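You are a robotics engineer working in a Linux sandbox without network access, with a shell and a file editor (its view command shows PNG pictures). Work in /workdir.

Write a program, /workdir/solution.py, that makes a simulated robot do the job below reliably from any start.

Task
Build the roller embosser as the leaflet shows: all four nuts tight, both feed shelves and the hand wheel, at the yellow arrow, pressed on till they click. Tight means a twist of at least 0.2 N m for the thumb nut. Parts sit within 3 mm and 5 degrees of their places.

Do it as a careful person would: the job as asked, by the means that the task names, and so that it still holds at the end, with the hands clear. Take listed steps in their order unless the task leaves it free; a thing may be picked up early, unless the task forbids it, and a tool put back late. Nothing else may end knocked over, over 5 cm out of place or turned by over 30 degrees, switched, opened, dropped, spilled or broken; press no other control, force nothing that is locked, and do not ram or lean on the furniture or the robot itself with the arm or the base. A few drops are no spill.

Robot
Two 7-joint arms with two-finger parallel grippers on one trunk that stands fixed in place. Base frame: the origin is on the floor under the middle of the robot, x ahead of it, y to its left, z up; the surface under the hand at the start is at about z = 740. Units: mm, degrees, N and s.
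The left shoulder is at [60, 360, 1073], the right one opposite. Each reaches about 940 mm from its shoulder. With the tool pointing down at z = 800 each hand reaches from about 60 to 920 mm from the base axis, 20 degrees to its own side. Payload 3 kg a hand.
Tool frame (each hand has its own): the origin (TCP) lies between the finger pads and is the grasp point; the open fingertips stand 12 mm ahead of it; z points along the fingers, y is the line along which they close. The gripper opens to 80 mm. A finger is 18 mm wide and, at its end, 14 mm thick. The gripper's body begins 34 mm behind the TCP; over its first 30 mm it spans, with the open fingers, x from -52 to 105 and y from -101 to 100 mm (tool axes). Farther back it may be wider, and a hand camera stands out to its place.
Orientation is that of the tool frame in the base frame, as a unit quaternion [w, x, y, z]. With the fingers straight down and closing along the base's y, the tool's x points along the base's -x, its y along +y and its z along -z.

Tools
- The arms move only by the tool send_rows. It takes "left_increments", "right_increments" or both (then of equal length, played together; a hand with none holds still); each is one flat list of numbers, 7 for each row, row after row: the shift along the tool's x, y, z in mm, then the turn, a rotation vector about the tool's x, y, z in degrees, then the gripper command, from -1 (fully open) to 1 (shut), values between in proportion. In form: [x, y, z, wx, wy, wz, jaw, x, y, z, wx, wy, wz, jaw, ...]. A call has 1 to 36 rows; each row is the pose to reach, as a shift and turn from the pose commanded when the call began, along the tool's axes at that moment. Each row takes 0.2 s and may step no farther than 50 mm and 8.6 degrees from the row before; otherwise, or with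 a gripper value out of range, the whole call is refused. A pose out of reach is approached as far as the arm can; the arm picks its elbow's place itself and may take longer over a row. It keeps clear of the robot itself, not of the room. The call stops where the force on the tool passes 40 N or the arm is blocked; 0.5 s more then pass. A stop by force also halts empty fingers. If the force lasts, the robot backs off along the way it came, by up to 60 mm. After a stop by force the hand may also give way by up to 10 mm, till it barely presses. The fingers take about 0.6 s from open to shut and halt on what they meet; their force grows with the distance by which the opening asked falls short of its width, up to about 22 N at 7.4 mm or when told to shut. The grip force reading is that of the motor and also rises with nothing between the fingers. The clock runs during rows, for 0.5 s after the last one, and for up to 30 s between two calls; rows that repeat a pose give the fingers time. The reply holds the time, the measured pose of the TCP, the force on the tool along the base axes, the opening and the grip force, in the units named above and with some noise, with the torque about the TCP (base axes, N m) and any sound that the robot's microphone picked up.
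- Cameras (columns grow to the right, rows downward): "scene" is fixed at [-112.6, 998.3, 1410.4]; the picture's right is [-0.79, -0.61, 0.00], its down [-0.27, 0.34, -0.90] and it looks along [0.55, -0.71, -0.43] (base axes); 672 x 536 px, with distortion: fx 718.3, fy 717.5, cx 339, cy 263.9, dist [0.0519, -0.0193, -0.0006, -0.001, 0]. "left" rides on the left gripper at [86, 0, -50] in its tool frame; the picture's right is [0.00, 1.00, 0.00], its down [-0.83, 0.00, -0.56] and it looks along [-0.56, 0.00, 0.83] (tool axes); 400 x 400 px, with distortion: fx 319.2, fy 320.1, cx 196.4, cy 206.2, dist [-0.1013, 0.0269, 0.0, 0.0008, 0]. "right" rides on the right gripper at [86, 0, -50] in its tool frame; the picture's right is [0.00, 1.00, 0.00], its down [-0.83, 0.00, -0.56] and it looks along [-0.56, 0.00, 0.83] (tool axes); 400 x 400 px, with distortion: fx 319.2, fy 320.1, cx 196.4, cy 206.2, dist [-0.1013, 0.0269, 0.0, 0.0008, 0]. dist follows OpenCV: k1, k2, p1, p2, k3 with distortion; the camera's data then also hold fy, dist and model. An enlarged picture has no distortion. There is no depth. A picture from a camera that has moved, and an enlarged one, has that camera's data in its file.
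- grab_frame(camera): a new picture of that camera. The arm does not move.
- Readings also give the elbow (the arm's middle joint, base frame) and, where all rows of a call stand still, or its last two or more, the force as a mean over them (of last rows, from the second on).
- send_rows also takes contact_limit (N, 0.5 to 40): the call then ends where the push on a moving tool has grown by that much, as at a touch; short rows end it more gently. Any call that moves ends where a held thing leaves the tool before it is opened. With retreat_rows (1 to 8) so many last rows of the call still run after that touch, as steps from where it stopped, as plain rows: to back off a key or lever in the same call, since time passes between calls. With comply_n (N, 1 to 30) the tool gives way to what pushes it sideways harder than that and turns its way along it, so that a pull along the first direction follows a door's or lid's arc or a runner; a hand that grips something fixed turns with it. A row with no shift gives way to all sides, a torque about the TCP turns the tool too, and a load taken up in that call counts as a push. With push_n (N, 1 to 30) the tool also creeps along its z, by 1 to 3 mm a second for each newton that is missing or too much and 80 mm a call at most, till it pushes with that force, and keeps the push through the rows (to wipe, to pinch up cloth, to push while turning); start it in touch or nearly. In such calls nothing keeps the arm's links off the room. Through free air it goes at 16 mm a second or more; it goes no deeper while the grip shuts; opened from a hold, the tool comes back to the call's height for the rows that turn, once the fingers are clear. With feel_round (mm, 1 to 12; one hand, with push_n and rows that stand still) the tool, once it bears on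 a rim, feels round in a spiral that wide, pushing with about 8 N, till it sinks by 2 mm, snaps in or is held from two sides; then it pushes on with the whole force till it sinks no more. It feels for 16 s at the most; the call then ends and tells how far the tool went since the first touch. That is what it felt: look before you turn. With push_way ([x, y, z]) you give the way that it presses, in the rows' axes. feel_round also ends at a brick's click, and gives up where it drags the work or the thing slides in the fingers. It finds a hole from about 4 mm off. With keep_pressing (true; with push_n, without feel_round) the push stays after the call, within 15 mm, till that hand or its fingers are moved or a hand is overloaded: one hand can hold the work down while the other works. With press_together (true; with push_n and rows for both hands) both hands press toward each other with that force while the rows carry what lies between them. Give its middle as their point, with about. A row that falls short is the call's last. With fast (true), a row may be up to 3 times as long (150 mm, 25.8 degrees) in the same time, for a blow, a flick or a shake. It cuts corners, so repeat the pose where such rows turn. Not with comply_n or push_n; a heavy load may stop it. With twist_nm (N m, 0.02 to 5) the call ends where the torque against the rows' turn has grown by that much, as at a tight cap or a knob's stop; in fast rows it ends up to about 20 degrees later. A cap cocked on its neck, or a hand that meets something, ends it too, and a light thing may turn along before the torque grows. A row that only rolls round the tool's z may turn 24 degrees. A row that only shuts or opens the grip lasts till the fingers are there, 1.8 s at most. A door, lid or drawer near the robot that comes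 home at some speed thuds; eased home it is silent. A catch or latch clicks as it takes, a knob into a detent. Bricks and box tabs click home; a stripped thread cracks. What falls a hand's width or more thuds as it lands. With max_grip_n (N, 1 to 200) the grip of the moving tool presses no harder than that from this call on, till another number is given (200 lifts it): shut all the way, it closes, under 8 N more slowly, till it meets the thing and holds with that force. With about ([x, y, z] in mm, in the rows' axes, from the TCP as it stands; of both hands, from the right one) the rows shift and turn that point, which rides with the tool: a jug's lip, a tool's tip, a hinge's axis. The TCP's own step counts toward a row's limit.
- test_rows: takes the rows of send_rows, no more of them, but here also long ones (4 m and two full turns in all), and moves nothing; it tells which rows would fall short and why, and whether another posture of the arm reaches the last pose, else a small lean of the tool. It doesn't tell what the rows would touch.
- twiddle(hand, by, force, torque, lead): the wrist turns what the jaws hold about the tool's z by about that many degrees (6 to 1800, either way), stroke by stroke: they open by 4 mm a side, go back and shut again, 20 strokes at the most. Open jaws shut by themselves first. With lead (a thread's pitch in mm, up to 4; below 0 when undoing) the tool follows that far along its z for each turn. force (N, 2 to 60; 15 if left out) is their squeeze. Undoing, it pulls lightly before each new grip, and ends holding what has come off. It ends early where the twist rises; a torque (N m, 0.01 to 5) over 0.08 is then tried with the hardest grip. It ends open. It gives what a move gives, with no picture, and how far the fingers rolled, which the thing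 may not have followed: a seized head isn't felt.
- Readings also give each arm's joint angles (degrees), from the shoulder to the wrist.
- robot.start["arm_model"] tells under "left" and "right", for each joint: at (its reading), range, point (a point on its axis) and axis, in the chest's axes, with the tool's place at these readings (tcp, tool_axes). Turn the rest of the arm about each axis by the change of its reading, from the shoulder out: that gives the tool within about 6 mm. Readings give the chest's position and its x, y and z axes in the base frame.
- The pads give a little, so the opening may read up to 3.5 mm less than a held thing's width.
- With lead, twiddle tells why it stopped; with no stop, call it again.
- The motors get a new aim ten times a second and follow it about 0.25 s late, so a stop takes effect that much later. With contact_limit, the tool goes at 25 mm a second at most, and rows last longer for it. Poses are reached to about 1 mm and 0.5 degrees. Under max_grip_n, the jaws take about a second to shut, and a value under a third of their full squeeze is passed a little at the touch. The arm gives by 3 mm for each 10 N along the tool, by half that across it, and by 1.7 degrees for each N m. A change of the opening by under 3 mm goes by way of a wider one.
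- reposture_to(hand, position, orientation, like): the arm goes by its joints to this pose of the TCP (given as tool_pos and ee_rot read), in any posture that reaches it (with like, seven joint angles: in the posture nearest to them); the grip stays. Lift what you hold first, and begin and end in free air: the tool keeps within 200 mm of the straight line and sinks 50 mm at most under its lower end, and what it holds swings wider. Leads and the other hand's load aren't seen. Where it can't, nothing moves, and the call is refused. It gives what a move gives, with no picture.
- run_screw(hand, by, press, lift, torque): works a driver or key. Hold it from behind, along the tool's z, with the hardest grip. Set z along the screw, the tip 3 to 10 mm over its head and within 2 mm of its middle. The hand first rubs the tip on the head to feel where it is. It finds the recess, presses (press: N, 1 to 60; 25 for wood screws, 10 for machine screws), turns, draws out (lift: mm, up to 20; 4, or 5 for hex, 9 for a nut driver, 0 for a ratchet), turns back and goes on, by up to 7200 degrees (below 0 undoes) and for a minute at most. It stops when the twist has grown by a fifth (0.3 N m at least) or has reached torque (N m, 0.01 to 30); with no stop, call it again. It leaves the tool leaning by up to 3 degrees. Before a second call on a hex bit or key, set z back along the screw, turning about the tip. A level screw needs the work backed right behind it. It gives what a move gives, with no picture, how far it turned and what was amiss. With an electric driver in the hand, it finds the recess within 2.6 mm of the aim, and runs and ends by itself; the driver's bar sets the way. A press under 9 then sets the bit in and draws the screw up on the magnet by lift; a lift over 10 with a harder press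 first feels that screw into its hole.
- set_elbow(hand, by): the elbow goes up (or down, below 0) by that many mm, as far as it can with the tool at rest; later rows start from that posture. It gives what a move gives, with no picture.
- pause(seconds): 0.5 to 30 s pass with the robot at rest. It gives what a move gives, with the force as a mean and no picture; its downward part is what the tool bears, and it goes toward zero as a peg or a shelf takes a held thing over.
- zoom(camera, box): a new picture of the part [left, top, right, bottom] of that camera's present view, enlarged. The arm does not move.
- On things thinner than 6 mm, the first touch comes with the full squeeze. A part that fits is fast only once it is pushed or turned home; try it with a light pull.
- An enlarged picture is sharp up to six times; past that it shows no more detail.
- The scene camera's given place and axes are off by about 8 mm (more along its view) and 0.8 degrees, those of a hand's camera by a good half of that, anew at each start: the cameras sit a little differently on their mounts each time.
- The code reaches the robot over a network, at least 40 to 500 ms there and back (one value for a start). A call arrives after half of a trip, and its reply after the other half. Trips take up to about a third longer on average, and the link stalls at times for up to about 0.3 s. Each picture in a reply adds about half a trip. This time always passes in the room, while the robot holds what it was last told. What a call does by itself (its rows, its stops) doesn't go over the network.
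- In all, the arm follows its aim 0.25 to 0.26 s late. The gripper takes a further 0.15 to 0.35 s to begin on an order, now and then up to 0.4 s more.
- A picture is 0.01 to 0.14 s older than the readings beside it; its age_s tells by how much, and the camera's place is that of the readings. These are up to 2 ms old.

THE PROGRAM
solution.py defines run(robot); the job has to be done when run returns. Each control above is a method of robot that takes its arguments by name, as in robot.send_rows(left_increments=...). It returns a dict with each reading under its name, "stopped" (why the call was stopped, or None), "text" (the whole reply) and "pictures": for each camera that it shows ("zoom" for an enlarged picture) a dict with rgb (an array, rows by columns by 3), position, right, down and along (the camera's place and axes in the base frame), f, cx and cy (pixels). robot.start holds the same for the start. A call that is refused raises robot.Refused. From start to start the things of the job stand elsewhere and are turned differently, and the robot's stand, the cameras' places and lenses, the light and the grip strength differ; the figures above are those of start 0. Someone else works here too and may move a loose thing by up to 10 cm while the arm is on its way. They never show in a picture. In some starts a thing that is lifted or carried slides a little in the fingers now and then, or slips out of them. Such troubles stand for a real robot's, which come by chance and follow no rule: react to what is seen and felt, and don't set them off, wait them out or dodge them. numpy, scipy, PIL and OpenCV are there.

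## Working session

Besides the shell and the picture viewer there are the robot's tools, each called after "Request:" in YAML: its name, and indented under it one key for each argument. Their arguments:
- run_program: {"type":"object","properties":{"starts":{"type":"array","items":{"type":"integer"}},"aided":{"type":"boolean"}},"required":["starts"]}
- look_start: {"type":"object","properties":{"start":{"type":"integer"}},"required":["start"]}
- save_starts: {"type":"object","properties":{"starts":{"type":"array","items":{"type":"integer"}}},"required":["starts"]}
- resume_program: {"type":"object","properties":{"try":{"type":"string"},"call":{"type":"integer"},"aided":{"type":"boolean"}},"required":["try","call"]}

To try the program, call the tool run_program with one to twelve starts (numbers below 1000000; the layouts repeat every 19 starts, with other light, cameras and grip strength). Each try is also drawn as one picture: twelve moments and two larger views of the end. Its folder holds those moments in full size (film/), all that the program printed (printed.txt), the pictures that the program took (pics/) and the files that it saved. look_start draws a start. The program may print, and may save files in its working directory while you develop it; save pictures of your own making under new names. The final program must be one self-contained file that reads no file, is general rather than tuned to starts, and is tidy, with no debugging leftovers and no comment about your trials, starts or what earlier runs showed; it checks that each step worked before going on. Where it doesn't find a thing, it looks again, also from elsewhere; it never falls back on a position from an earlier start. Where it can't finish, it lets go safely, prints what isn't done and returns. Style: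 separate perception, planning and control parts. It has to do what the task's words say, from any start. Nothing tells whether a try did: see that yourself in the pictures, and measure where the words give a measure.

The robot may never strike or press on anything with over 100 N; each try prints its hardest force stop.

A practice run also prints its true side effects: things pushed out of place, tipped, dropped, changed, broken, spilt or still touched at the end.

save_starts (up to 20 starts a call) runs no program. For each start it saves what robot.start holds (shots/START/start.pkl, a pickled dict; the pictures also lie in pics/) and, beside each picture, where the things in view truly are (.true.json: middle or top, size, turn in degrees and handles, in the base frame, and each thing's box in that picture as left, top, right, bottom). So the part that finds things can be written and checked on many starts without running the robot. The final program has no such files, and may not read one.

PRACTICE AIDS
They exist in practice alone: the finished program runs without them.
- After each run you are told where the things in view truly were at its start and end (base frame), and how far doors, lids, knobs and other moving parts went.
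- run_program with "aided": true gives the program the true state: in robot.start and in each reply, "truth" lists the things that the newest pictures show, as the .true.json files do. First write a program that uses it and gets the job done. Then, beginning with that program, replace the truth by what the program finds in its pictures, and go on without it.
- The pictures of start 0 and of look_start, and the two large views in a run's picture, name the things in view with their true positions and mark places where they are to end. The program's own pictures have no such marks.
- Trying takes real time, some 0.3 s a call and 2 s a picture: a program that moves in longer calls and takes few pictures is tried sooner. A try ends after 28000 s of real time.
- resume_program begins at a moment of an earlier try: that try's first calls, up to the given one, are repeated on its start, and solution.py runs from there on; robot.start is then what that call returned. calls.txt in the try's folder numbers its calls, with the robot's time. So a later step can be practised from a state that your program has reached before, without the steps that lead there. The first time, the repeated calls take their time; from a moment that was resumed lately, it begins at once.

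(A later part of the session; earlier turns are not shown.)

```bash
cd /workdir; cat src/f_control.py src/d_finding.py
```

```text
from e_planning import *  # module

# ======================================================================
# Control: one arm's moves, touches and pictures
# ======================================================================


class Setback(Exception):
    """A step did not work, but it can be tried again."""


class Dropped(Setback):
    """The part has left the fingers."""


class Unfinished(Exception):
    """The job can't go on."""


class Arm:
    """Keeps track of the pose last commanded (aim) beside the pose measured (tool)."""

    ROWS = 21
    REST_POSTURE = [-24, -25, 0, 140, 0, 65, -24]

    def __init__(self, robot, side):
        self.robot, self.side = robot, side
        self.reach = Reach(1 if side == "left" else -1)
        self.camera = Camera()
        self.clicks = 0
        self.opening = 80.0
        self.parked = False
        self._read(robot.start)
        self.aim = self.tool

    def _read(self, reply):
        w, x, y, z = reply[self.side + "_ee_rot"]
        self.tool = pose(reply[self.side + "_tool_pos"], Rotation.from_quat([x, y, z, w]).as_matrix())
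        self.force = np.array(reply[self.side + "_wrist_force"], float)
        self.width = reply[self.side + "_width"]
        self.roll = reply[self.side + "_joint angles"][-1]
        self.stopped, self.text = reply.get("stopped"), reply.get("text", "")
        self.clicks += bool(re.search(r"heard:.*(snap|click)", self.text))

    @property
    def loaded(self):
        return self.opening == 0 and self.width > 1.5

    def _rows(self, poses):
        numbers, last = [], ORIGIN
        for T in inverse(self.aim) @ np.array(poses):
            short = rotvec(T[:3, :3])
            last = min(short, short - 360 * unit(short), key=lambda v: np.linalg.norm(v - last))
            numbers += [*T[:3, 3], *last, 1 - self.opening / 40]
        return {self.side + "_increments": [float(v) for v in numbers]}

    def _send(self, poses, **options):
        self.parked = False
        self._read(self.robot.send_rows(**self._rows(poses), **options))
        gave_way = self.stopped or "comply_n" in options or "push_n" in options
        self.aim = self.tool if gave_way else poses[-1]
        if self.stopped and "left the tool" in self.stopped:
            self.opening = min(80.0, self.width + 24)
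            self._read(self.robot.send_rows(**self._rows([self.aim] * 3)))
            raise Dropped("it slipped out of the fingers")

    def go(self, *goals, stride=45, rest=0, **options):
        """Moves through the goals. Tells whether a touch or a block stopped it."""
        way = self.reach.steps([self.aim, *goals], stride, roll=self.roll)
        way += way[-1:] * rest
        for first in range(0, len(way), self.ROWS):
            self._send(way[first:first + self.ROWS], **options)
            if self.stopped:
                return True
            distance, degrees = gap(self.aim, self.tool)
            if distance > 25 or degrees > 10:
                self.settle()
                raise Setback("the arm fell short of its way")
        return False

    def move(self, *goals, **options):
        """A move that is meant to meet nothing."""
        if self.go(*goals, **options):
            raise Setback("the hand met something on its way")

    def settle(self):
        """Waits till the tool is still, and brings the aim into line with where that is."""
        for _ in range(4):
            before = self.tool
            self._send([self.aim])
            if gap(before, self.tool)[0] < 0.3:
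                break
        distance, degrees = gap(self.aim, self.tool)
        self.aim = between(self.aim, self.tool, 0.3 if distance < 1.5 and degrees < 1.2 else 1.0)

    def arrive(self, *goals, within=1.5, **options):
        """Moves through the goals and comes to rest at the last one."""
        for way in (goals, goals[-1:], goals[-1:]):
            self.move(*way, rest=2, **options)
            self.settle()
            distance, degrees = gap(self.tool, goals[-1])
            if distance < within and degrees < within:
                return
        if distance > within + 3 or degrees > within + 2:
            raise Setback("the arm can't reach its place")

    def can_follow(self, poses):
        way = self.reach.steps([self.aim, *poses], 400, 50, self.roll)
        try:
            return "fall short" not in self.robot.test_rows(**self._rows(way))["text"]
        except self.robot.Refused:
            return False

    def grip(self, opening):
        self.opening = float(opening)
        self._send([self.aim])

    def push(self, way, distance, force, stride=2.0, **options):
        """Goes along a direction till the push has grown by force. Tells whether it has."""
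        return self.go(shifted(self.aim, way * distance), stride=stride, contact_limit=float(force), **options)

    def feel(self, way, force, radius):
        """Feels round for a hole while pushing along a direction."""
        self._send([self.aim] * 36, push_n=force, feel_round=radius, push_way=(way @ self.aim[:3, :3]).tolist())

    def twiddle(self, degrees, torque):
        """Screws down what is between the fingers, stroke by stroke, up to a torque.
        Gives the torque at which that ended, or 0 if the thing still turns."""
        self._read(self.robot.twiddle(hand=self.side, by=degrees, force=20, torque=torque, lead=2))
        self.aim, self.opening = self.tool, max(self.width, 39.0)
        if not self.stopped or "torque asked" in self.stopped:
            return torque * bool(self.stopped)
        slipping = re.search(r"at about ([\d.]+) N m", self.stopped)
        if slipping is None:
            raise Setback("the turning was stopped")
        return float(slipping[1])

    def look(self, target=None, size=None):
        """A picture from the hand's camera; with a size in mm, enlarged to that much round a target."""
        if size is None:
            data = self.robot.grab_frame(camera=self.side)["pictures"][self.side]
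        else:
            x, y, depth = apply(inverse(self.tool @ MOUNT @ self.camera.error), target)
            lens = self.robot.start["pictures"][self.side]
            half = min(lens["f"] * size / depth / 2, 195)
            u, v = np.clip(np.array([x, y]) * lens["f"] / depth + (lens["cx"], lens["cy"]), half, 399 - half)
            corners = [int(c) for c in (u - half, v - half, u + half, v + half)]
            data = self.robot.zoom(camera=self.side, box=corners)["pictures"]["zoom"]
        return Picture(data, self.camera, self.width)

    def park(self):
        """Goes up and out to its own side, and there takes a posture with the elbow up."""
        if self.parked:
            return
        place = pose((400, 600 * self.reach.sign, 1080), DOWN)
        high = aloft(self.aim)
        try:
            self.go(high)
            self.go(raised(high, max(0, 980 - high[2, 3])), place)
        except Setback:
            pass
        self._read(self.robot.reposture_to(hand=self.side, position=place[:3, 3].tolist(),
                                           orientation=[0, 0, 1, 0], like=self.REST_POSTURE))
        self.aim = self.tool
        self.settle()
        self.parked = True
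from c_vision import *  # module

# Scores from which a fit is worth a closer look, is believed, and is beyond doubt.
PLAUSIBLE, CONVINCING, CLEAR = 0.3, 0.42, 0.5
FINE = (2.5, 1.8, 1.2, 0.8, 0.5, 0.4)
END_FOR_END = pose(R=turn(EZ, 180))


class Thing:
    """Something on the table, with its pose and how well the pictures bear it out."""

    def __init__(self, kind, place, score=1.0, evidence=0.0):
        self.kind, self.shape, self.evidence = kind, SHAPES[kind], evidence
        self.troubles = 0
        self.put(place, score)

    def put(self, place, score):
        self.place, self.score, self.middle = place, score, place[:3, 3]
        self.solids = [s.moved(place) for s in self.shape.solids]

    def overlaps(self, other, depth=4.0):
        for a, b in ((self, other), (other, self)):
            points = np.vstack([apply(a.place, a.shape.points), [s.middle for s in a.solids]])
            if any((s.distance(points) < -depth).any() for s in b.solids):
                return True
        return np.linalg.norm(self.middle - other.middle) < 12

    def bottom(self):
        return min(s.corners[:, 2].min() for s in self.solids)

    def top(self):
        return max(s.corners[:, 2].max() for s in self.solids)


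def solids_of(things):
    return [s for thing in things for s in thing.solids]


def squared_up(kind, place):
    """The same pose of a round or reversible part, with its own z as near upward as can be."""
    R = place[:3, :3]
    if kind in ("grey", "pink", "wheel") and abs(R[2, 0]) < 0.9:
        y = unit(np.cross(EZ, R[:, 0]))
        R = np.column_stack([R[:, 0], y, np.cross(R[:, 0], y)])
    elif kind == "nut" and abs(R[2, 2]) < 0.9:
        y = unit(np.cross(R[:, 2], EZ))
        R = np.column_stack([np.cross(y, R[:, 2]), y, R[:, 2]])
    elif kind == "red" and R[2, 2] < 0:
        R = R @ turn(EY, 180)
    return pose(place[:3, 3], R)


STENCILS = {kind: [Stencil(SHAPES[kind], swing(up, EZ)) for up, _ in ways] for kind, ways in RESTS.items()}


def best_views(pictures, point, count=4):
    """The pictures that show a point from nearest."""
    showing = [p for p in pictures if p.shows(point[None])[0]]
    return sorted(showing, key=lambda p: np.linalg.norm(p.place[:3, 3] - point) / p.focal[0])[:count]


def yellowness(points, facing, pictures, blinds=()):
    """How far the pictures show a patch as yellow: from -1 (not at all) to 1, and 0 if unseen."""
    votes = []
    for p in pictures:
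        slant = unit(p.place[:3, 3] - points[0]) @ facing
        seen = points[p.shows(points, blinds)]
        if slant > 0.1 and len(seen):
            votes.append(slant * (2 * sample(p.likeness("nut"), p.project(seen)[0][None]).mean() - 1))
    return sum(votes) / max(1.0, np.abs(votes).sum())


def arrow_seen(base, picture):
    return yellowness(apply(base, (ARROW + 2 * ARROW.mean(0)) / 3), EZ, [picture])


def cap_seen(wheel, pictures, blinds):
    return yellowness(apply(wheel, ring(9.2 * EX, EX, 9.5, 8)), wheel[:3, 0], pictures, blinds)


def rated(kind, place, pictures, blinds):
    share, length = support(SHAPES[kind], place, pictures, blinds)
    trust = colour_share(SHAPES[kind], place, pictures, kind, blinds) ** 0.5
    trust *= (1 if len(pictures) > 1 else 0.85) * (1 if place[2, 2] > 0.9 else 0.9)
    return Thing(kind, place, share * trust, (share - 0.25) * length * trust)


def examine(kind, guess, pictures, others, askew=True):
    """Fits a thing near a guess of its pose; a loose part may lie a little askew."""
    shape = SHAPES[kind]
    if kind not in KIT:
        place = fit(shape, guess, pictures, FLAT, (10, 8, 5, 3, 2, 1))[0]
        if kind == "leaflet":
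            place = max((place @ pose((0, y, 0)) for y in range(-60, 61, 6)),
                        key=lambda T: fit(LEAFLET_ENDS, T, pictures, FLAT, (3, 1.5))[1])
        return rated(kind, place, pictures, ())
    pictures = best_views(pictures, guess[:3, 3])
    blinds = [s for s in solids_of(others) if s.distance(guess[:3, 3]) < 120]
    place, score = fit(shape, guess, pictures, blinds=blinds)
    if askew and 0.33 < score < 0.6:
        for axis in (EX, EY, -EX, -EY):
            other = fit(shape, nudged(guess, np.r_[ORIGIN, 0.2 * axis]), pictures, blinds=blinds)
            if other[1] > score + 0.02:
                place, score = other
    place = squared_up(kind, place)
    if kind == "wheel":
        place = max((place, place @ END_FOR_END), key=lambda T: cap_seen(T, pictures, blinds))
    return rated(kind, place, pictures, blinds)


def candidates(kind, sweep, pictures, others, count, highest):
    """Fitted poses for things of a kind, from the best places of a sweep."""
    guesses = []
    for stencil, (_, period) in zip(STENCILS[kind], RESTS[kind]):
        size = np.linalg.norm(stencil.points[:, :2], axis=1).max()
        yaws = np.linspace(0, period, int(np.ceil(period / min(15, 250 / size))), endpoint=False)
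        if kind == "leaflet":
            yaws = yaws[np.cos(np.radians(yaws)) > 0.8]
        floors = np.arange(0, highest + 5 * (kind in ("grey", "pink")) + 1, 4) if kind in KIT else np.zeros(1)
        guesses += sweep.search(stencil, kind, yaws, TABLE_Z + stencil.rise + floors, count, 12 if kind == "board" else 7)
    filled = [s for s in solids_of(others) if s.radius > 20]
    guesses = [(score, g) for score, g in guesses if all(s.distance(g[:3, 3]) > -2 for s in filled)]
    guesses.sort(key=lambda g: -g[0])
    found = [examine(kind, guess, pictures, others) for _, guess in guesses[:3 * count]]
    return [t for t in found if t.score > PLAUSIBLE and t.bottom() > TABLE_Z - 7]


def find(wanted, pictures, low, high, others, highest=BOARD_THICKNESS, mistakes=()):
    """Up to the wanted number of each kind within a rectangle of the table. Where
    two readings claim the same room, the one that explains more edges wins."""
    sweep = Sweep(pictures, low, high, wanted)
    counts = {kind: {"board": 20, "leaflet": 5}.get(kind, n + 2) for kind, n in wanted.items()}
    pool = [t for kind in wanted for t in candidates(kind, sweep, pictures, others, counts[kind], highest)]
    pool = [t for t in pool if t.score > CLEAR
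            or all(m.kind != t.kind or np.linalg.norm(m.middle - t.middle) > 12 for m in mistakes)]
    found = []

    def depth(thing, rival):
        """Slots, posts and stubs reach into the solids of the parts that they hold."""
        return 10.5 if thing.score > CLEAR and rival.kind in ("base", "pink") and rival not in found else 4.0

    for thing in sorted(pool, key=lambda t: -t.evidence):
        room = wanted[thing.kind] > sum(t.kind == thing.kind for t in found)
        rivals = found + [t for t in others if t.kind != "board"]
        if thing.kind == "board":
            room &= thing.score > CONVINCING
            room &= all(t.kind != "board" or np.linalg.norm(t.middle - thing.middle) > 240 for t in found)
        elif any(t.kind != "board" and thing.overlaps(t, depth(thing, t)) for t in rivals):
            continue
        if room:
            found.append(thing)
    return found


def find_again(thing, pictures, others):
    """A thing as new pictures show it near its last known pose, or None."""
    kind = thing.kind
    if not best_views(pictures, thing.middle):
        return None
    found = [examine(kind, thing.place, pictures, others)]
    if found[0].score < 0.6:
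        floor = max(BOARD_THICKNESS, thing.bottom() - TABLE_Z + 4)
        found += find({kind: 1}, pictures, thing.middle - 40, thing.middle + 40, others, floor)
    best = max(found, key=lambda t: t.score)
    if kind == "nut" and (best.score < 0.7 or best.place[2, 2] < 0.95):
        for tilt, yaw in [(0, 0), (180, 0), *itertools.product((25, 52, 90, 128), range(0, 360, 30))]:
            found.append(examine(kind, pose(best.middle, turn(EZ, yaw) @ turn(EY, tilt)), pictures, others, False))
    return max(found, key=lambda t: t.score * (t.bottom() > TABLE_Z - 4))


def confirmed(thing, pictures, latest, others):
    """A thing's pose with one more picture to go by, or None if that no longer shows it there."""
    blinds = [s for s in solids_of(others) if s.distance(thing.middle) < 120]
    place = fit(thing.shape, thing.place, [latest], stiffness(2, 3), FINE, blinds)[0]
    if rated(thing.kind, place, [latest], blinds).score < PLAUSIBLE or gap(place, thing.place)[0] > 5:
        return None
    return fit(thing.shape, thing.place, [*pictures, latest, latest], stiffness(2, 3), FINE, blinds)[0]


def sight_base(pictures, low, high):
    """Pairs of a picture and the base's pose as that picture alone shows it, within a rectangle
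    of the table. The cameras need not be calibrated. The clearest sighting comes first."""
    prior, seen = stiffness(8, (0.5, 0.5, 5)), []
    for picture in pictures:
        sweep = Sweep([picture], low, high, ["base"])
        guesses = [guess for z in TABLE_Z + np.array([-12, 0, 12])
                   for _, guess in sweep.search(STENCILS["base"][0], "base", np.arange(0, 180, 3), [z], 1)]
        fits = [fit(SHAPES["base"], guess, [picture], prior, (7, 5, 4, 3, 2, 1.2, 0.8, 0.5)) for guess in guesses]
        place, score = max(fits, key=lambda f: f[1], default=(None, 0))
        if score > 0.5:
            seen.append((rated("base", place, [picture], ()).evidence, picture, place))
    seen = [(picture, place) for _, picture, place in sorted(seen, key=lambda s: -s[0])]
    seen = [(p, T if T[:3, 0] @ seen[0][1][:3, 0] > 0 else T @ END_FOR_END) for p, T in seen]
    votes = sum(arrow_seen(T, p) - arrow_seen(T @ END_FOR_END, p) for p, T in seen)
    return seen if votes > 0 else [(p, T @ END_FOR_END) for p, T in seen]


def levelled(place):
    return pose((*place[:2, 3], TABLE_Z), turn(EZ, heading(place[:3, 0])))


class Scene:
    """What is known of the table: the base with its fitted parts, and the things around it."""

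    def __init__(self):
        self.base = None
        self.fitted = []
        self.furniture = []
        self.loose = []
        self.cradles = []
        self.outline = None

    def mark_table(self):
        """Notes the stands of the round parts, and the patch of table that the things prove to be there."""
        self.cradles = [Thing(t.kind, t.place) for t in self.loose if t.kind in ("grey", "pink", "wheel")]
        sure = [t for t in self.things() if t.score > CLEAR]
        self.outline = ConvexHull(np.vstack([s.corners[:, :2] for s in solids_of(sure)])).equations

    def machine(self):
        if self.base is None:
            return []
        return [Thing("base", self.base)] + [Thing(kind, self.base @ seat) for kind, seat in self.fitted]

    def things(self, without=None):
        return self.machine() + self.furniture + [t for t in self.loose if t is not without]

    def free_seats(self, kind):
        taken = [seat[:3, 3] for k, seat in self.fitted if k == kind]
        return [pose(p) for p in SEATS[kind] if all(np.linalg.norm(p - q) > 15 for q in taken)]

    def wanted(self):
        return {kind: len(self.free_seats(kind)) for kind in KIT if self.free_seats(kind)}

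    def lies_on_machine(self, thing):
        x, y, z = np.abs(apply(inverse(self.base), thing.middle))
        return y < 75 and (x < 100 or (x < 135 and z > 60))

    def neighbours(self, thing, radius):
        """The loose things near one, the nearest first."""
        near = [(t.shape.distance(apply(inverse(t.place), thing.middle[None])), t) for t in self.loose if t is not thing]
        return [t for distance, t in sorted(near, key=lambda n: n[0]) if distance < radius]

    def refresh(self, pictures, centre):
        """Refits the loose things round one as far as the pictures show them."""
        for old in self.neighbours(centre, 120):
            if old.kind != "nut" and len(best_views(pictures, old.middle)) > 1:
                new = examine(old.kind, old.place, pictures, self.things(without=old))
                if new.score > max(CONVINCING, old.score - 0.1):
                    old.put(new.place, new.score)

    def track_base(self, pictures, held=()):
        """Refits the base in new pictures. Gives False if they show that it isn't where it was."""
        blinds = solids_of(self.machine()[1:] + list(held) + self.loose)
        if support(SHAPES["base"], self.base, pictures, blinds)[1] < 60:
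            return True
        prior = stiffness((1.5, 1.5, 0.2), (0.02, 0.02, 0.5))
        place, score = fit(SHAPES["base"], self.base, pictures, prior, (3, 2, 1.2, 0.8, 0.5), blinds)
        if score > 0.45:
            self.base = place
        return score > 0.45

    def locate_base(self, pictures):
        """Searches for the base near where it stood. Tells whether it was found."""
        whole, middle = Shape(3.0), self.base[:3, 3]
        parts = [Thing(kind, seat) for kind, seat in [("base", np.eye(4)), *self.fitted]]
        for part in parts:
            whole.include(part.shape, part.place)
        stencil = Stencil(whole, np.eye(3))
        colours = [min(parts, key=lambda t: min(s.distance(p) for s in t.solids)).kind for p in stencil.tops]
        yaws = heading(self.base[:3, 0]) + np.arange(-45, 46, 3)
        sweep = Sweep(pictures, middle - 130, middle + 130, colours)
        guesses = sweep.search(stencil, colours, yaws, [TABLE_Z], 4)
        fits = [fit(whole, guess, pictures, FLAT, (6, 4, 3, 2, 1.2, 0.8)) for _, guess in guesses]
        place, score = max(fits, key=lambda f: f[1], default=(None, 0))
        if score > CONVINCING:
            self.base = place
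        return score > CONVINCING and self.track_base(pictures)


def held_pose(kind, expected, tool, picture, margin):
    """Fits a part that is in the fingers. It counts as having slid or swung in the
    plane of the pads only if that explains the picture better by a margin."""
    shape, axes = SHAPES[kind], tool[:3, :3]
    place, score = fit(shape, expected, [picture], stiffness((0.4, 0.3, 0.4), (0.3, 0.5, 0.3), axes), FINE)
    slides = [(0, 0, 0)] + list(itertools.product((-4, 0, 4), (0, 4, 8, 12), (-9, 0, 9)))
    for x, z, swung in slides if score < 0.58 else slides[:1]:
        guess = tool @ pose((x, 0, z), turn(EY, swung)) @ inverse(tool) @ expected
        other = fit(shape, guess, [picture], stiffness((1.2, 0.4, 2), (0.4, 3, 0.4), axes), FINE)
        if other[1] > score + margin:
            (place, score), margin = other, 0.04
    return place, score


def part_at_seat(scene, kind, seat, pictures):
    """The best reading of a part that is on its seat, or has stopped short of it."""
    way, length = (EX, 20) if kind == "wheel" else (EZ, POST_TOP + 22 - seat[2, 3])
    prior = stiffness(1.2 + 4 * way, 4 - 2.5 * way, scene.base[:3, :3])
    middle, best = apply(scene.base, seat[:3, 3]), None
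    blinds = solids_of(t for t in scene.things() if t.kind != kind or np.linalg.norm(t.middle - middle) > 15)
    for short in np.arange(0, length, 5):
        place = fit(SHAPES[kind], scene.base @ shifted(seat, short * way), pictures, prior, FINE, blinds)[0]
        part = rated(kind, place, pictures, blinds)
        if best is None or part.score > best.score + 0.06:
            best = part
    return best


def is_seated(part, place, slack=0.0, rise=0.0):
    x, y, z = apply(inverse(place), part.middle)
    askew = angle(part.place[:3, 2], place[:3, 2]) if part.kind == "nut" else gap(part.place, place)[1]
    return np.hypot(x, y) < 3.2 + slack and -4 - slack < z < 2.3 + max(slack, rise) and askew < 4.5 + slack
```

```bash
cd /workdir; cat src/c_vision.py
```

```text
from b_parts import *  # module

# ======================================================================
# Perception: pictures, fitting a part's edges, searching the table
# ======================================================================

# Ranges of warmth, greenness (log ratios, the table being zero) and
# log brightness against the picture's median.
ANY = (-9, 9)
COLOURS = {
    "base": ((-9, -0.16), (-0.02, 9), ANY),
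    "black": ((-0.25, 0.5), (-0.16, 0.07), (-9, -0.45)),
    "white": ((-0.02, 0.3), (-0.08, 0.015), (-0.45, 9)),
    "red": ((0.55, 9), (-9, -0.2), ANY),
    "grey": ((-0.25, 0.22), (-0.1, 0.01), (-1.2, 0.15)),
    "pink": ((0.0, 0.7), (-9, -0.12), ANY),
    "shelf": ((0.12, 0.38), (-0.02, 0.07), (-0.45, 9)),
    "bridge": ((-0.15, 0.3), (-0.1, 0.01), ANY),
    "nut": ((0.62, 9), (0.08, 9), ANY),
    "wheel": ((-0.25, 0.5), (-0.16, 0.07), (-9, -0.4)),
    "board": ((0.32, 0.75), (-0.04, 0.09), (-0.8, 9)),
    "leaflet": ((0.05, 0.3), (-0.08, -0.005), (-0.3, 9)),
}
COLOUR_SLACK = (0.07, 0.035, 0.25)


def tones(rgb):
    log = np.log(cv2.GaussianBlur(rgb.astype(np.float32), (0, 0), 1.0) + 4)
    r, g, b = cv2.split(log)
    return np.dstack([r - b, g - (r + b) / 2, (r + g + b) / 3])


def sample(image, pixels):
    pixels = pixels.astype(np.float32)
    return cv2.remap(image, pixels[..., 0], pixels[..., 1], cv2.INTER_LINEAR)


class Camera:
    """What is learnt about one camera: its error on the mount and its colour cast."""

    def __init__(self):
        self.error = np.eye(4)
        self.cast = np.zeros(2)

    def balance(self, pictures):
        t = np.vstack([tones(p.rgb)[::3, ::3].reshape(-1, 3) for p in pictures])
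        t = t[(np.abs(t[:, 0]) < 0.22) & (np.abs(t[:, 1] - 0.02) < 0.06) & (t[:, 2] > 4.2)]
        if len(t) > 500:
            self.cast = np.array([np.percentile(t[:, 0], 40), np.median(t[:, 1])])


class Picture:
    def __init__(self, data, camera, opening):
        self.rgb, self.camera = data["rgb"], camera
        axes = np.column_stack([data["right"], data["down"], data["along"]])
        self.reported = pose(data["position"], Rotation.from_matrix(axes).as_matrix())
        tool = self.reported @ inverse(MOUNT)
        self.fingers = [s.moved(tool) for s in hand_shape(round(opening)).solids[:6]]
        self.focal = np.array([data["f"], data.get("fy", data["f"])])
        self.centre = np.array([data["cx"], data["cy"]])
        self.dist = np.array(data.get("dist", np.zeros(5)), float)
        self.size = np.array(self.rgb.shape[1::-1])
        r, g, b = cv2.split(cv2.GaussianBlur(self.rgb.astype(np.float32), (0, 0), 0.8))
        light = (r + g + b) / 3
        self.features = np.dstack([light, 1.2 * (r - b), 2.0 * (g - (r + b) / 2)])
        scale = 8 * (cv2.GaussianBlur(light, (0, 0), 4)[..., None] + 20)
        self.gx = cv2.Sobel(self.features, -1, 1, 0) / scale
        self.gy = cv2.Sobel(self.features, -1, 0, 1) / scale
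        self._likeness = {}

    @property
    def place(self):
        return self.reported @ self.camera.error

    def project(self, points):
        """Pixels and depths of points in the base frame."""
        place = self.place
        q = (points - place[:3, 3]) @ place[:3, :3]
        depth = np.maximum(q[..., 2], 1.0)
        x, y = np.clip(q[..., 0] / depth, -2, 2), np.clip(q[..., 1] / depth, -2, 2)
        if self.dist.any():
            k1, k2, p1, p2, k3 = self.dist
            r = x * x + y * y
            x, y = (x * k + 2 * p1 * x * y + p2 * (r + 2 * x * x),
                    y * k + p1 * (r + 2 * y * y) + 2 * p2 * x * y)
        return np.stack([x, y], -1) * self.focal + self.centre, depth

    def on_level(self, pixels, z):
        """Where the rays through pixels meet the level plane at height z."""
        matrix = np.array([[self.focal[0], 0, self.centre[0]], [0, self.focal[1], self.centre[1]], [0, 0, 1]])
        flat = cv2.undistortPoints(np.asarray(pixels, float).reshape(-1, 1, 2), matrix, self.dist)[:, 0]
        rays = np.column_stack([flat, np.ones(len(flat))]) @ self.place[:3, :3].T
        eye = self.place[:3, 3]
        return eye + rays * ((z - eye[2]) / np.minimum(rays[:, 2:], -0.05))

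    def holds(self, pixels, margin=3):
        return ((pixels > margin) & (pixels < self.size - 1 - margin)).all(-1)

    def shows(self, points, blinds=()):
        seen = self.holds(self.project(points)[0])
        eye = self.place[:3, 3]
        for solid in self.fingers + list(blinds):
            if seen.any():
                seen[seen] = ~solid.hides(eye, points[seen], skin=-0.5)
        return seen

    def likeness(self, colour):
        """For each pixel, from 0 to 1, how well it has the named colour."""
        if colour not in self._likeness:
            t = tones(self.rgb)
            t -= np.r_[self.camera.cast, np.percentile(t[..., 2], 60)].astype(np.float32)
            like = np.ones(t.shape[:2], np.float32)
            for i, (low, high) in enumerate(COLOURS[colour]):
                inside = np.minimum(t[..., i] - low, high - t[..., i])
                like *= np.clip(0.7 + inside / COLOUR_SLACK[i], 0, 1)
            self._likeness[colour] = like
        return self._likeness[colour]

    def open_view(self):
        """1 where the fingers leave the view free."""
        free = np.ones(self.rgb.shape[:2], np.float32)
        for solid in self.fingers:
            corners = self.project(solid.corners)[0].astype(np.int32)
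            cv2.fillConvexPoly(free, cv2.convexHull(corners), 0)
        return cv2.erode(free, np.ones((13, 13)), borderValue=0)

    def find_edges(self, pixels, normals, reach):
        """Offset along each normal to the likeliest edge, and that edge's strength from 0 to 1."""
        steps = np.linspace(-1, 1, 2 * int(np.clip(3 * reach, 5, 24)) + 1) * max(2 * reach, 2.5)
        track = pixels[:, None] + steps[None, :, None] * normals[:, None]
        gx, gy = sample(self.gx, track), sample(self.gy, track)
        nx, ny = normals.astype(np.float32).T[:, :, None, None]
        across = np.sqrt(((gx * nx + gy * ny) ** 2).sum(2))
        along = np.sqrt(((gy * nx - gx * ny) ** 2).sum(2))
        peak = across > 2 * along
        peak[:, 1:-1] &= (across[:, 1:-1] >= across[:, :-2]) & (across[:, 1:-1] > across[:, 2:])
        peak[:, [0, -1]] = False
        merit = peak * across / (across + 0.06) * np.exp(-0.5 * (steps / reach) ** 2)
        i, k = np.arange(len(pixels)), merit.argmax(1).clip(1, len(steps) - 2)
        a, b, c = across[i, k - 1], across[i, k], across[i, k + 1]
        shift = ((a - c) / np.minimum(2 * (a + c - 2 * b), -1e-9)).clip(-1, 1)
        return steps[k] + shift * (steps[1] - steps[0]), peak[i, k] * b * b / (b * b + 0.03 ** 2)


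class Match:
    """A shape's visible edge points, each paired with an edge in one picture."""

    def __init__(self, picture, shape, place, reach, blinds=()):
        self.picture = picture
        local, tangents = shape.visible_edges(apply(inverse(place), picture.place[:3, 3]))
        points = apply(place, local)
        pixels, depth = picture.project(points)
        run = picture.project(points + 0.1 * tangents @ place[:3, :3].T)[0] - pixels
        share = np.linalg.norm(run, axis=1) * 10 * depth / picture.focal[0]
        seen = picture.shows(points, blinds) & (share > 0.3)
        self.local, self.count = local[seen], int(seen.sum())
        self.share = self.count / max(1, np.count_nonzero(share > 0.3))
        if self.count:
            self.pixel_mm = depth[seen].mean() / picture.focal[0]
            self.normals = unit(run[seen])[:, ::-1] * (-1, 1)
            self.reach = max(reach / self.pixel_mm, 1.3)
            self.miss, self.strength = picture.find_edges(pixels[seen], self.normals, self.reach)
            self.pixels = pixels[seen]
            self.found = self.pixels + self.miss[:, None] * self.normals
            self.spacing = np.maximum(shape.pitch * share[seen] / self.pixel_mm, 2)

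    def length(self):
        """The mm of edge that each point stands for; edges that coincide in the picture count once."""
        apart = self.pixels[:, None] - self.pixels
        across = (apart * self.normals[:, None]).sum(2) ** 2
        lengthwise = ((apart ** 2).sum(2) - across) / self.spacing[:, None] ** 2
        return self.spacing * self.pixel_mm / np.exp(-across / 4 - np.pi * lengthwise).sum(1)

    def equations(self, place):
        """Points, the way each should move, by how many mm, and the weight of that."""
        points = apply(place, self.local)
        pixels, depth = self.picture.project(points)
        miss = ((self.found - pixels) * self.normals).sum(1)
        flat = (pixels - self.picture.centre) / self.picture.focal
        ways = np.column_stack([self.normals, -(self.normals * flat).sum(1)]) @ self.picture.place[:3, :3].T
        weight = self.strength / (1 + (2 * self.miss / self.reach) ** 2)
        weight *= min(1, 40 / self.count) / (0.3 ** 2 + (0.5 * self.pixel_mm) ** 2)
        return points, ways, miss * depth / self.picture.focal[0], weight

    def agreement(self):
        """How well each point lies on an edge, from 0 to 1."""
        return self.strength * np.exp(-0.5 * (self.miss / max(1.0, 0.45 / self.pixel_mm)) ** 2)


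def stiffness(shift, degrees, axes=np.eye(3)):
    """The weight of a prior with these spreads along and about the given axes."""
    spread = np.r_[np.ones(3) * shift, np.radians(np.ones(3) * degrees)]
    frame = np.kron(np.eye(2), axes)
    return frame @ np.diag(spread ** -2.0) @ frame.T


LOOSE = stiffness(8, 12)
FLAT = stiffness((30, 30, 0.3), (0.05, 0.05, 20))


def fit(shape, start, pictures, prior=LOOSE, reaches=(4, 3, 2, 1.2, 0.8, 0.5), blinds=()):
    """Moves a shape till its edges lie on those of the pictures. Gives the pose and its quality."""
    place = start
    for reach in reaches:
        lhs, rhs = prior.copy(), prior @ offset(place, start)
        for match in (Match(p, shape, place, reach, blinds) for p in pictures):
            if match.count:
                points, ways, miss, weight = match.equations(place)
                rows = np.hstack([ways, np.cross(points - place[:3, 3], ways)])
                lhs += rows.T @ (rows * weight[:, None])
                rhs += rows.T @ (weight * miss)
        place = nudged(place, np.linalg.solve(lhs, rhs))
    return place, quality(shape, place, pictures, blinds)


def support(shape, place, pictures, blinds=()):
    """The share of a shape's visible edges that the pictures bear out, and their length in mm."""
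    matches = [m for m in (Match(p, shape, place, 0.6, blinds) for p in pictures) if m.count > 8]
    if not matches:
        return 0.0, 0.0
    shares = [m.share for m in matches]
    return (float(np.average([np.average(m.agreement(), weights=m.length) for m in matches], weights=shares)),
            float(np.average([m.length.sum() for m in matches], weights=shares)))


def quality(shape, place, pictures, blinds=()):
    return support(shape, place, pictures, blinds)[0]


def calibrate(sightings, base):
    """Finds the hand cameras' errors on their mounts, and the base's pose, from the base as
    seen in several pictures. Each sighting is a picture and the pose fitted in it alone."""
    shape, start = SHAPES["base"], base
    cameras = list(dict.fromkeys(p.camera for p, _ in sightings))
    prior = block_diag(stiffness((50, 50, 0.5), (0.05, 0.05, 20)), *[stiffness(6, 0.7)] * len(cameras))
    matches = [Match(p, shape, alone, 1.0) for p, alone in sightings]
    for reach in (None, None, 2.0, 1.2, 0.8, 0.6, 0.6):
        if reach:
            matches = [Match(p, shape, base, reach) for p, _ in sightings]
        lhs = prior.copy()
        rhs = prior @ np.concatenate([offset(base, start), *(offset(c.error, np.eye(4)) for c in cameras)])
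        for match in (m for m in matches if m.count):
            points, ways, miss, weight = match.equations(base)
            axes, eye = match.picture.reported[:3, :3], match.picture.place[:3, 3]
            rows = np.zeros((match.count, len(cameras) + 1, 6))
            rows[:, 0] = np.hstack([ways, np.cross(points - base[:3, 3], ways)])
            rows[:, 1 + cameras.index(match.picture.camera)] = -np.hstack([ways @ axes, np.cross(points - eye, ways) @ axes])
            rows = rows.reshape(match.count, -1)
            lhs += rows.T @ (rows * weight[:, None])
            rhs += rows.T @ (weight * miss)
        steps = np.linalg.solve(lhs, rhs).reshape(-1, 6)
        base = nudged(base, steps[0])
        for camera, step in zip(cameras, steps[1:]):
            camera.error = nudged(camera.error, step)
    return base, quality(shape, base, [p for p, _ in sightings])


class Stencil:
    """What a shape, lying one way up, shows from above: level edges and points of its top."""

    def __init__(self, shape, R, highest=105):
        corners = np.vstack([s.corners for s in shape.solids]) @ R.T
        self.R, self.rise = R, -corners[:, 2].min()
        points, tangents = shape.edges(R.T @ EZ * 1000)
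        keep = (np.abs(tangents @ R[2]) < 0.5) & (points @ R[2] + self.rise < highest)
        for lean in (EX, -EX, EY, -EY):
            for solid in shape.solids:
                keep &= ~solid.hides(R.T @ (EZ + 0.12 * lean) * 1000, points, skin=0.4)
        chosen = np.flatnonzero(keep)
        chosen = chosen[np.linspace(0, len(chosen) - 1, min(len(chosen), 64)).astype(int)]
        self.points, self.tangents = points[chosen] @ R.T, tangents[chosen] @ R.T
        tops = surface(shape, R.T @ EZ * 1000) @ R.T
        tops = tops[tops[:, 2] + self.rise < highest]
        self.tops = tops[np.linspace(0, len(tops) - 1, min(len(tops), 14)).astype(int)]


def surface(shape, eye):
    """Points spread over the part of a shape's surface that faces the eye."""
    spots = []
    for solid in shape.solids:
        low, high = solid.corners.min(0), solid.corners.max(0)
        count = int(np.clip(np.prod(np.sort(high - low)[1:]) / 40, 2, 60))
        spread = (np.arange(1, count + 1)[:, None] * (0.8192, 0.6710, 0.5497)) % 1
        inner = low + (high - low) * (0.12 + 0.76 * spread)
        inner = inner[solid.distance(inner) < 0]
        slope = unit(eye - inner) @ solid.normals.T
        room = solid.limits - inner @ solid.normals.T
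        spots.append(inner + unit(eye - inner) * np.where(slope > 1e-6, room / np.maximum(slope, 1e-6), 1e9).min(1)[:, None])
    spots = np.vstack(spots)
    for solid in shape.solids:
        spots = spots[~solid.hides(eye, spots)]
    return spots


def colour_share(shape, place, pictures, colour, blinds=()):
    """The share of a shape's visible surface that has the named colour."""
    values = []
    for p in pictures:
        spots = apply(place, surface(shape, apply(inverse(place), p.place[:3, 3])))
        spots = spots[p.shows(spots, blinds)]
        if len(spots):
            values.append(sample(p.likeness(colour), p.project(spots)[0][None])[0])
    return float(np.concatenate(values).mean()) if values else 0.0


class Sweep:
    """Level edges and colours that the pictures agree on, layer by layer above the table."""

    CELL, LAYER, WAYS, BORDER = 2.5, 4.0, 8, 88

    def __init__(self, pictures, low, high, colours):
        self.names = set(colours)
        self.corner = np.asarray(low, float)[:2] - self.BORDER * self.CELL
        self.inner = np.ceil((np.asarray(high, float)[:2] - np.asarray(low, float)[:2]) / self.CELL).astype(int)
        self.cells = self.inner + 2 * self.BORDER
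        self.views = []
        for p in pictures:
            power = (p.gx ** 2 + p.gy ** 2).sum(2)
            self.views.append((p, p.open_view(), power / (power + 0.04 ** 2)))
        self._edges, self._colours = {}, {}

    def _rectified(self, layer):
        """For each picture: its window of cells, its pixel for each cell, and its weight there."""
        z, found = layer * self.LAYER, []
        for p, free, strength in self.views:
            rim = p.on_level(list(itertools.product(*np.linspace(0, p.size, 3).T)), z)[:, :2]
            a, b = (np.clip((e - self.corner) / self.CELL, 0, self.cells).astype(int)
                    for e in (rim.min(0), rim.max(0)))
            if (b - a).min() < 4:
                continue
            xy = (np.mgrid[a[0]:b[0], a[1]:b[1]].transpose(1, 2, 0)) * self.CELL + self.corner
            pixels, depth = p.project(np.dstack([xy, np.full(xy.shape[:2], z)]))
            steep = (p.place[2, 3] - z) / np.hypot(np.linalg.norm(xy - p.place[:2, 3], axis=2), p.place[2, 3] - z)
            weight = sample(free, pixels) * np.minimum(p.focal[0] / depth, 1.5) ** 2 * steep ** 3
            window = np.s_[a[0]:b[0], a[1]:b[1]]
            found.append((p, strength, window, pixels.astype(np.float32), weight.astype(np.float32)))
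        total = np.full(self.cells, 0.02, np.float32)
        for _, _, window, _, weight in found:
            total[window] += weight
        return [(*v[:4], v[4] / total[v[2]]) for v in found]

    def edges(self, layer):
        if layer not in self._edges:
            layers = np.zeros((self.WAYS, *self.cells), np.float32)
            for p, strength, window, pixels, weight in self._rectified(layer):
                fine = cv2.resize(pixels, None, fx=2, fy=2)
                flat = cv2.GaussianBlur(sample(p.features, fine), (0, 0), 0.7)
                gx, gy = cv2.Sobel(flat, -1, 0, 1), cv2.Sobel(flat, -1, 1, 0)
                ones = np.ones((1, 3))
                c, s = cv2.transform(gy * gy - gx * gx, ones), cv2.transform(-2 * gx * gy, ones)
                gain = sample(strength, fine) / (c * c + s * s + 1e-6)
                for k in range(self.WAYS):
                    a = 2 * np.pi * k / self.WAYS
                    along = np.maximum(cv2.addWeighted(c, np.cos(a), s, np.sin(a), 0), 0)
                    wide = cv2.dilate(along * along * gain, np.ones((3, 3)))
                    layers[k][window] += weight * cv2.resize(wide, weight.shape[::-1], interpolation=cv2.INTER_AREA)
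            self._edges[layer] = [(255 * (e - 0.6 * cv2.blur(e, (7, 7))).clip(0, 1)).astype(np.uint8) for e in layers]
        return self._edges[layer]

    def colour(self, layer, name):
        if layer not in self._colours:
            totals = {colour: np.zeros(self.cells, np.float32) for colour in self.names}
            for p, _, window, pixels, weight in self._rectified(layer):
                for colour, total in totals.items():
                    total[window] += weight * sample(p.likeness(colour), pixels)
            self._colours[layer] = {colour: (255 * total).astype(np.uint8) for colour, total in totals.items()}
        return self._colours[layer][name]

    def _gather(self, planes, points):
        total = np.zeros(self.inner, np.uint16)
        steps = np.rint(points[:, :2] / self.CELL).astype(int).clip(-self.BORDER, self.BORDER) + self.BORDER
        for plane, (i, j) in zip(planes, steps):
            total += plane[i:i + self.inner[0], j:j + self.inner[1]]
        return total.astype(np.float32) / (255 * len(planes))

    def search(self, stencil, colour, yaws, heights, count, apart=7):
        """The best places, so many cells apart, for a stencil whose origin is at one of the heights,
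        as (score, pose). The colour is one name, or one for each point of the stencil's top."""
        colours = [colour] * len(stencil.tops) if isinstance(colour, str) else colour
        best, which = np.zeros(self.inner, np.float32), np.zeros(self.inner, int)
        trials = list(itertools.product(yaws, heights))
        for n, (yaw, z) in enumerate(trials):
            R = turn(EZ, yaw)
            points, tangents, tops = stencil.points @ R.T, stencil.tangents @ R.T, stencil.tops @ R.T
            ways = np.rint(np.arctan2(tangents[:, 1], tangents[:, 0]) / np.pi * self.WAYS).astype(int) % self.WAYS
            layers = np.rint((points[:, 2] + z) / self.LAYER).astype(int)
            score = self._gather([self.edges(a)[k] for a, k in zip(layers, ways)], points)
            layers = 2 * np.rint((tops[:, 2] + z) / self.LAYER / 2).astype(int)
            score *= self._gather([self.colour(a, c) for a, c in zip(layers, colours)], tops)
            which[score > best] = n
            np.maximum(best, score, out=best)
        found = []
        while len(found) < count and best.max() > 0.03:
            i, j = np.unravel_index(best.argmax(), best.shape)
            yaw, z = trials[which[i, j]]
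            xy = self.corner + (np.array([i, j]) + self.BORDER) * self.CELL
            found.append((float(best[i, j]), pose((*xy, z), turn(EZ, yaw) @ stencil.R)))
            best[max(0, i - apart):i + apart + 1, max(0, j - apart):j + apart + 1] = 0
        return found
```

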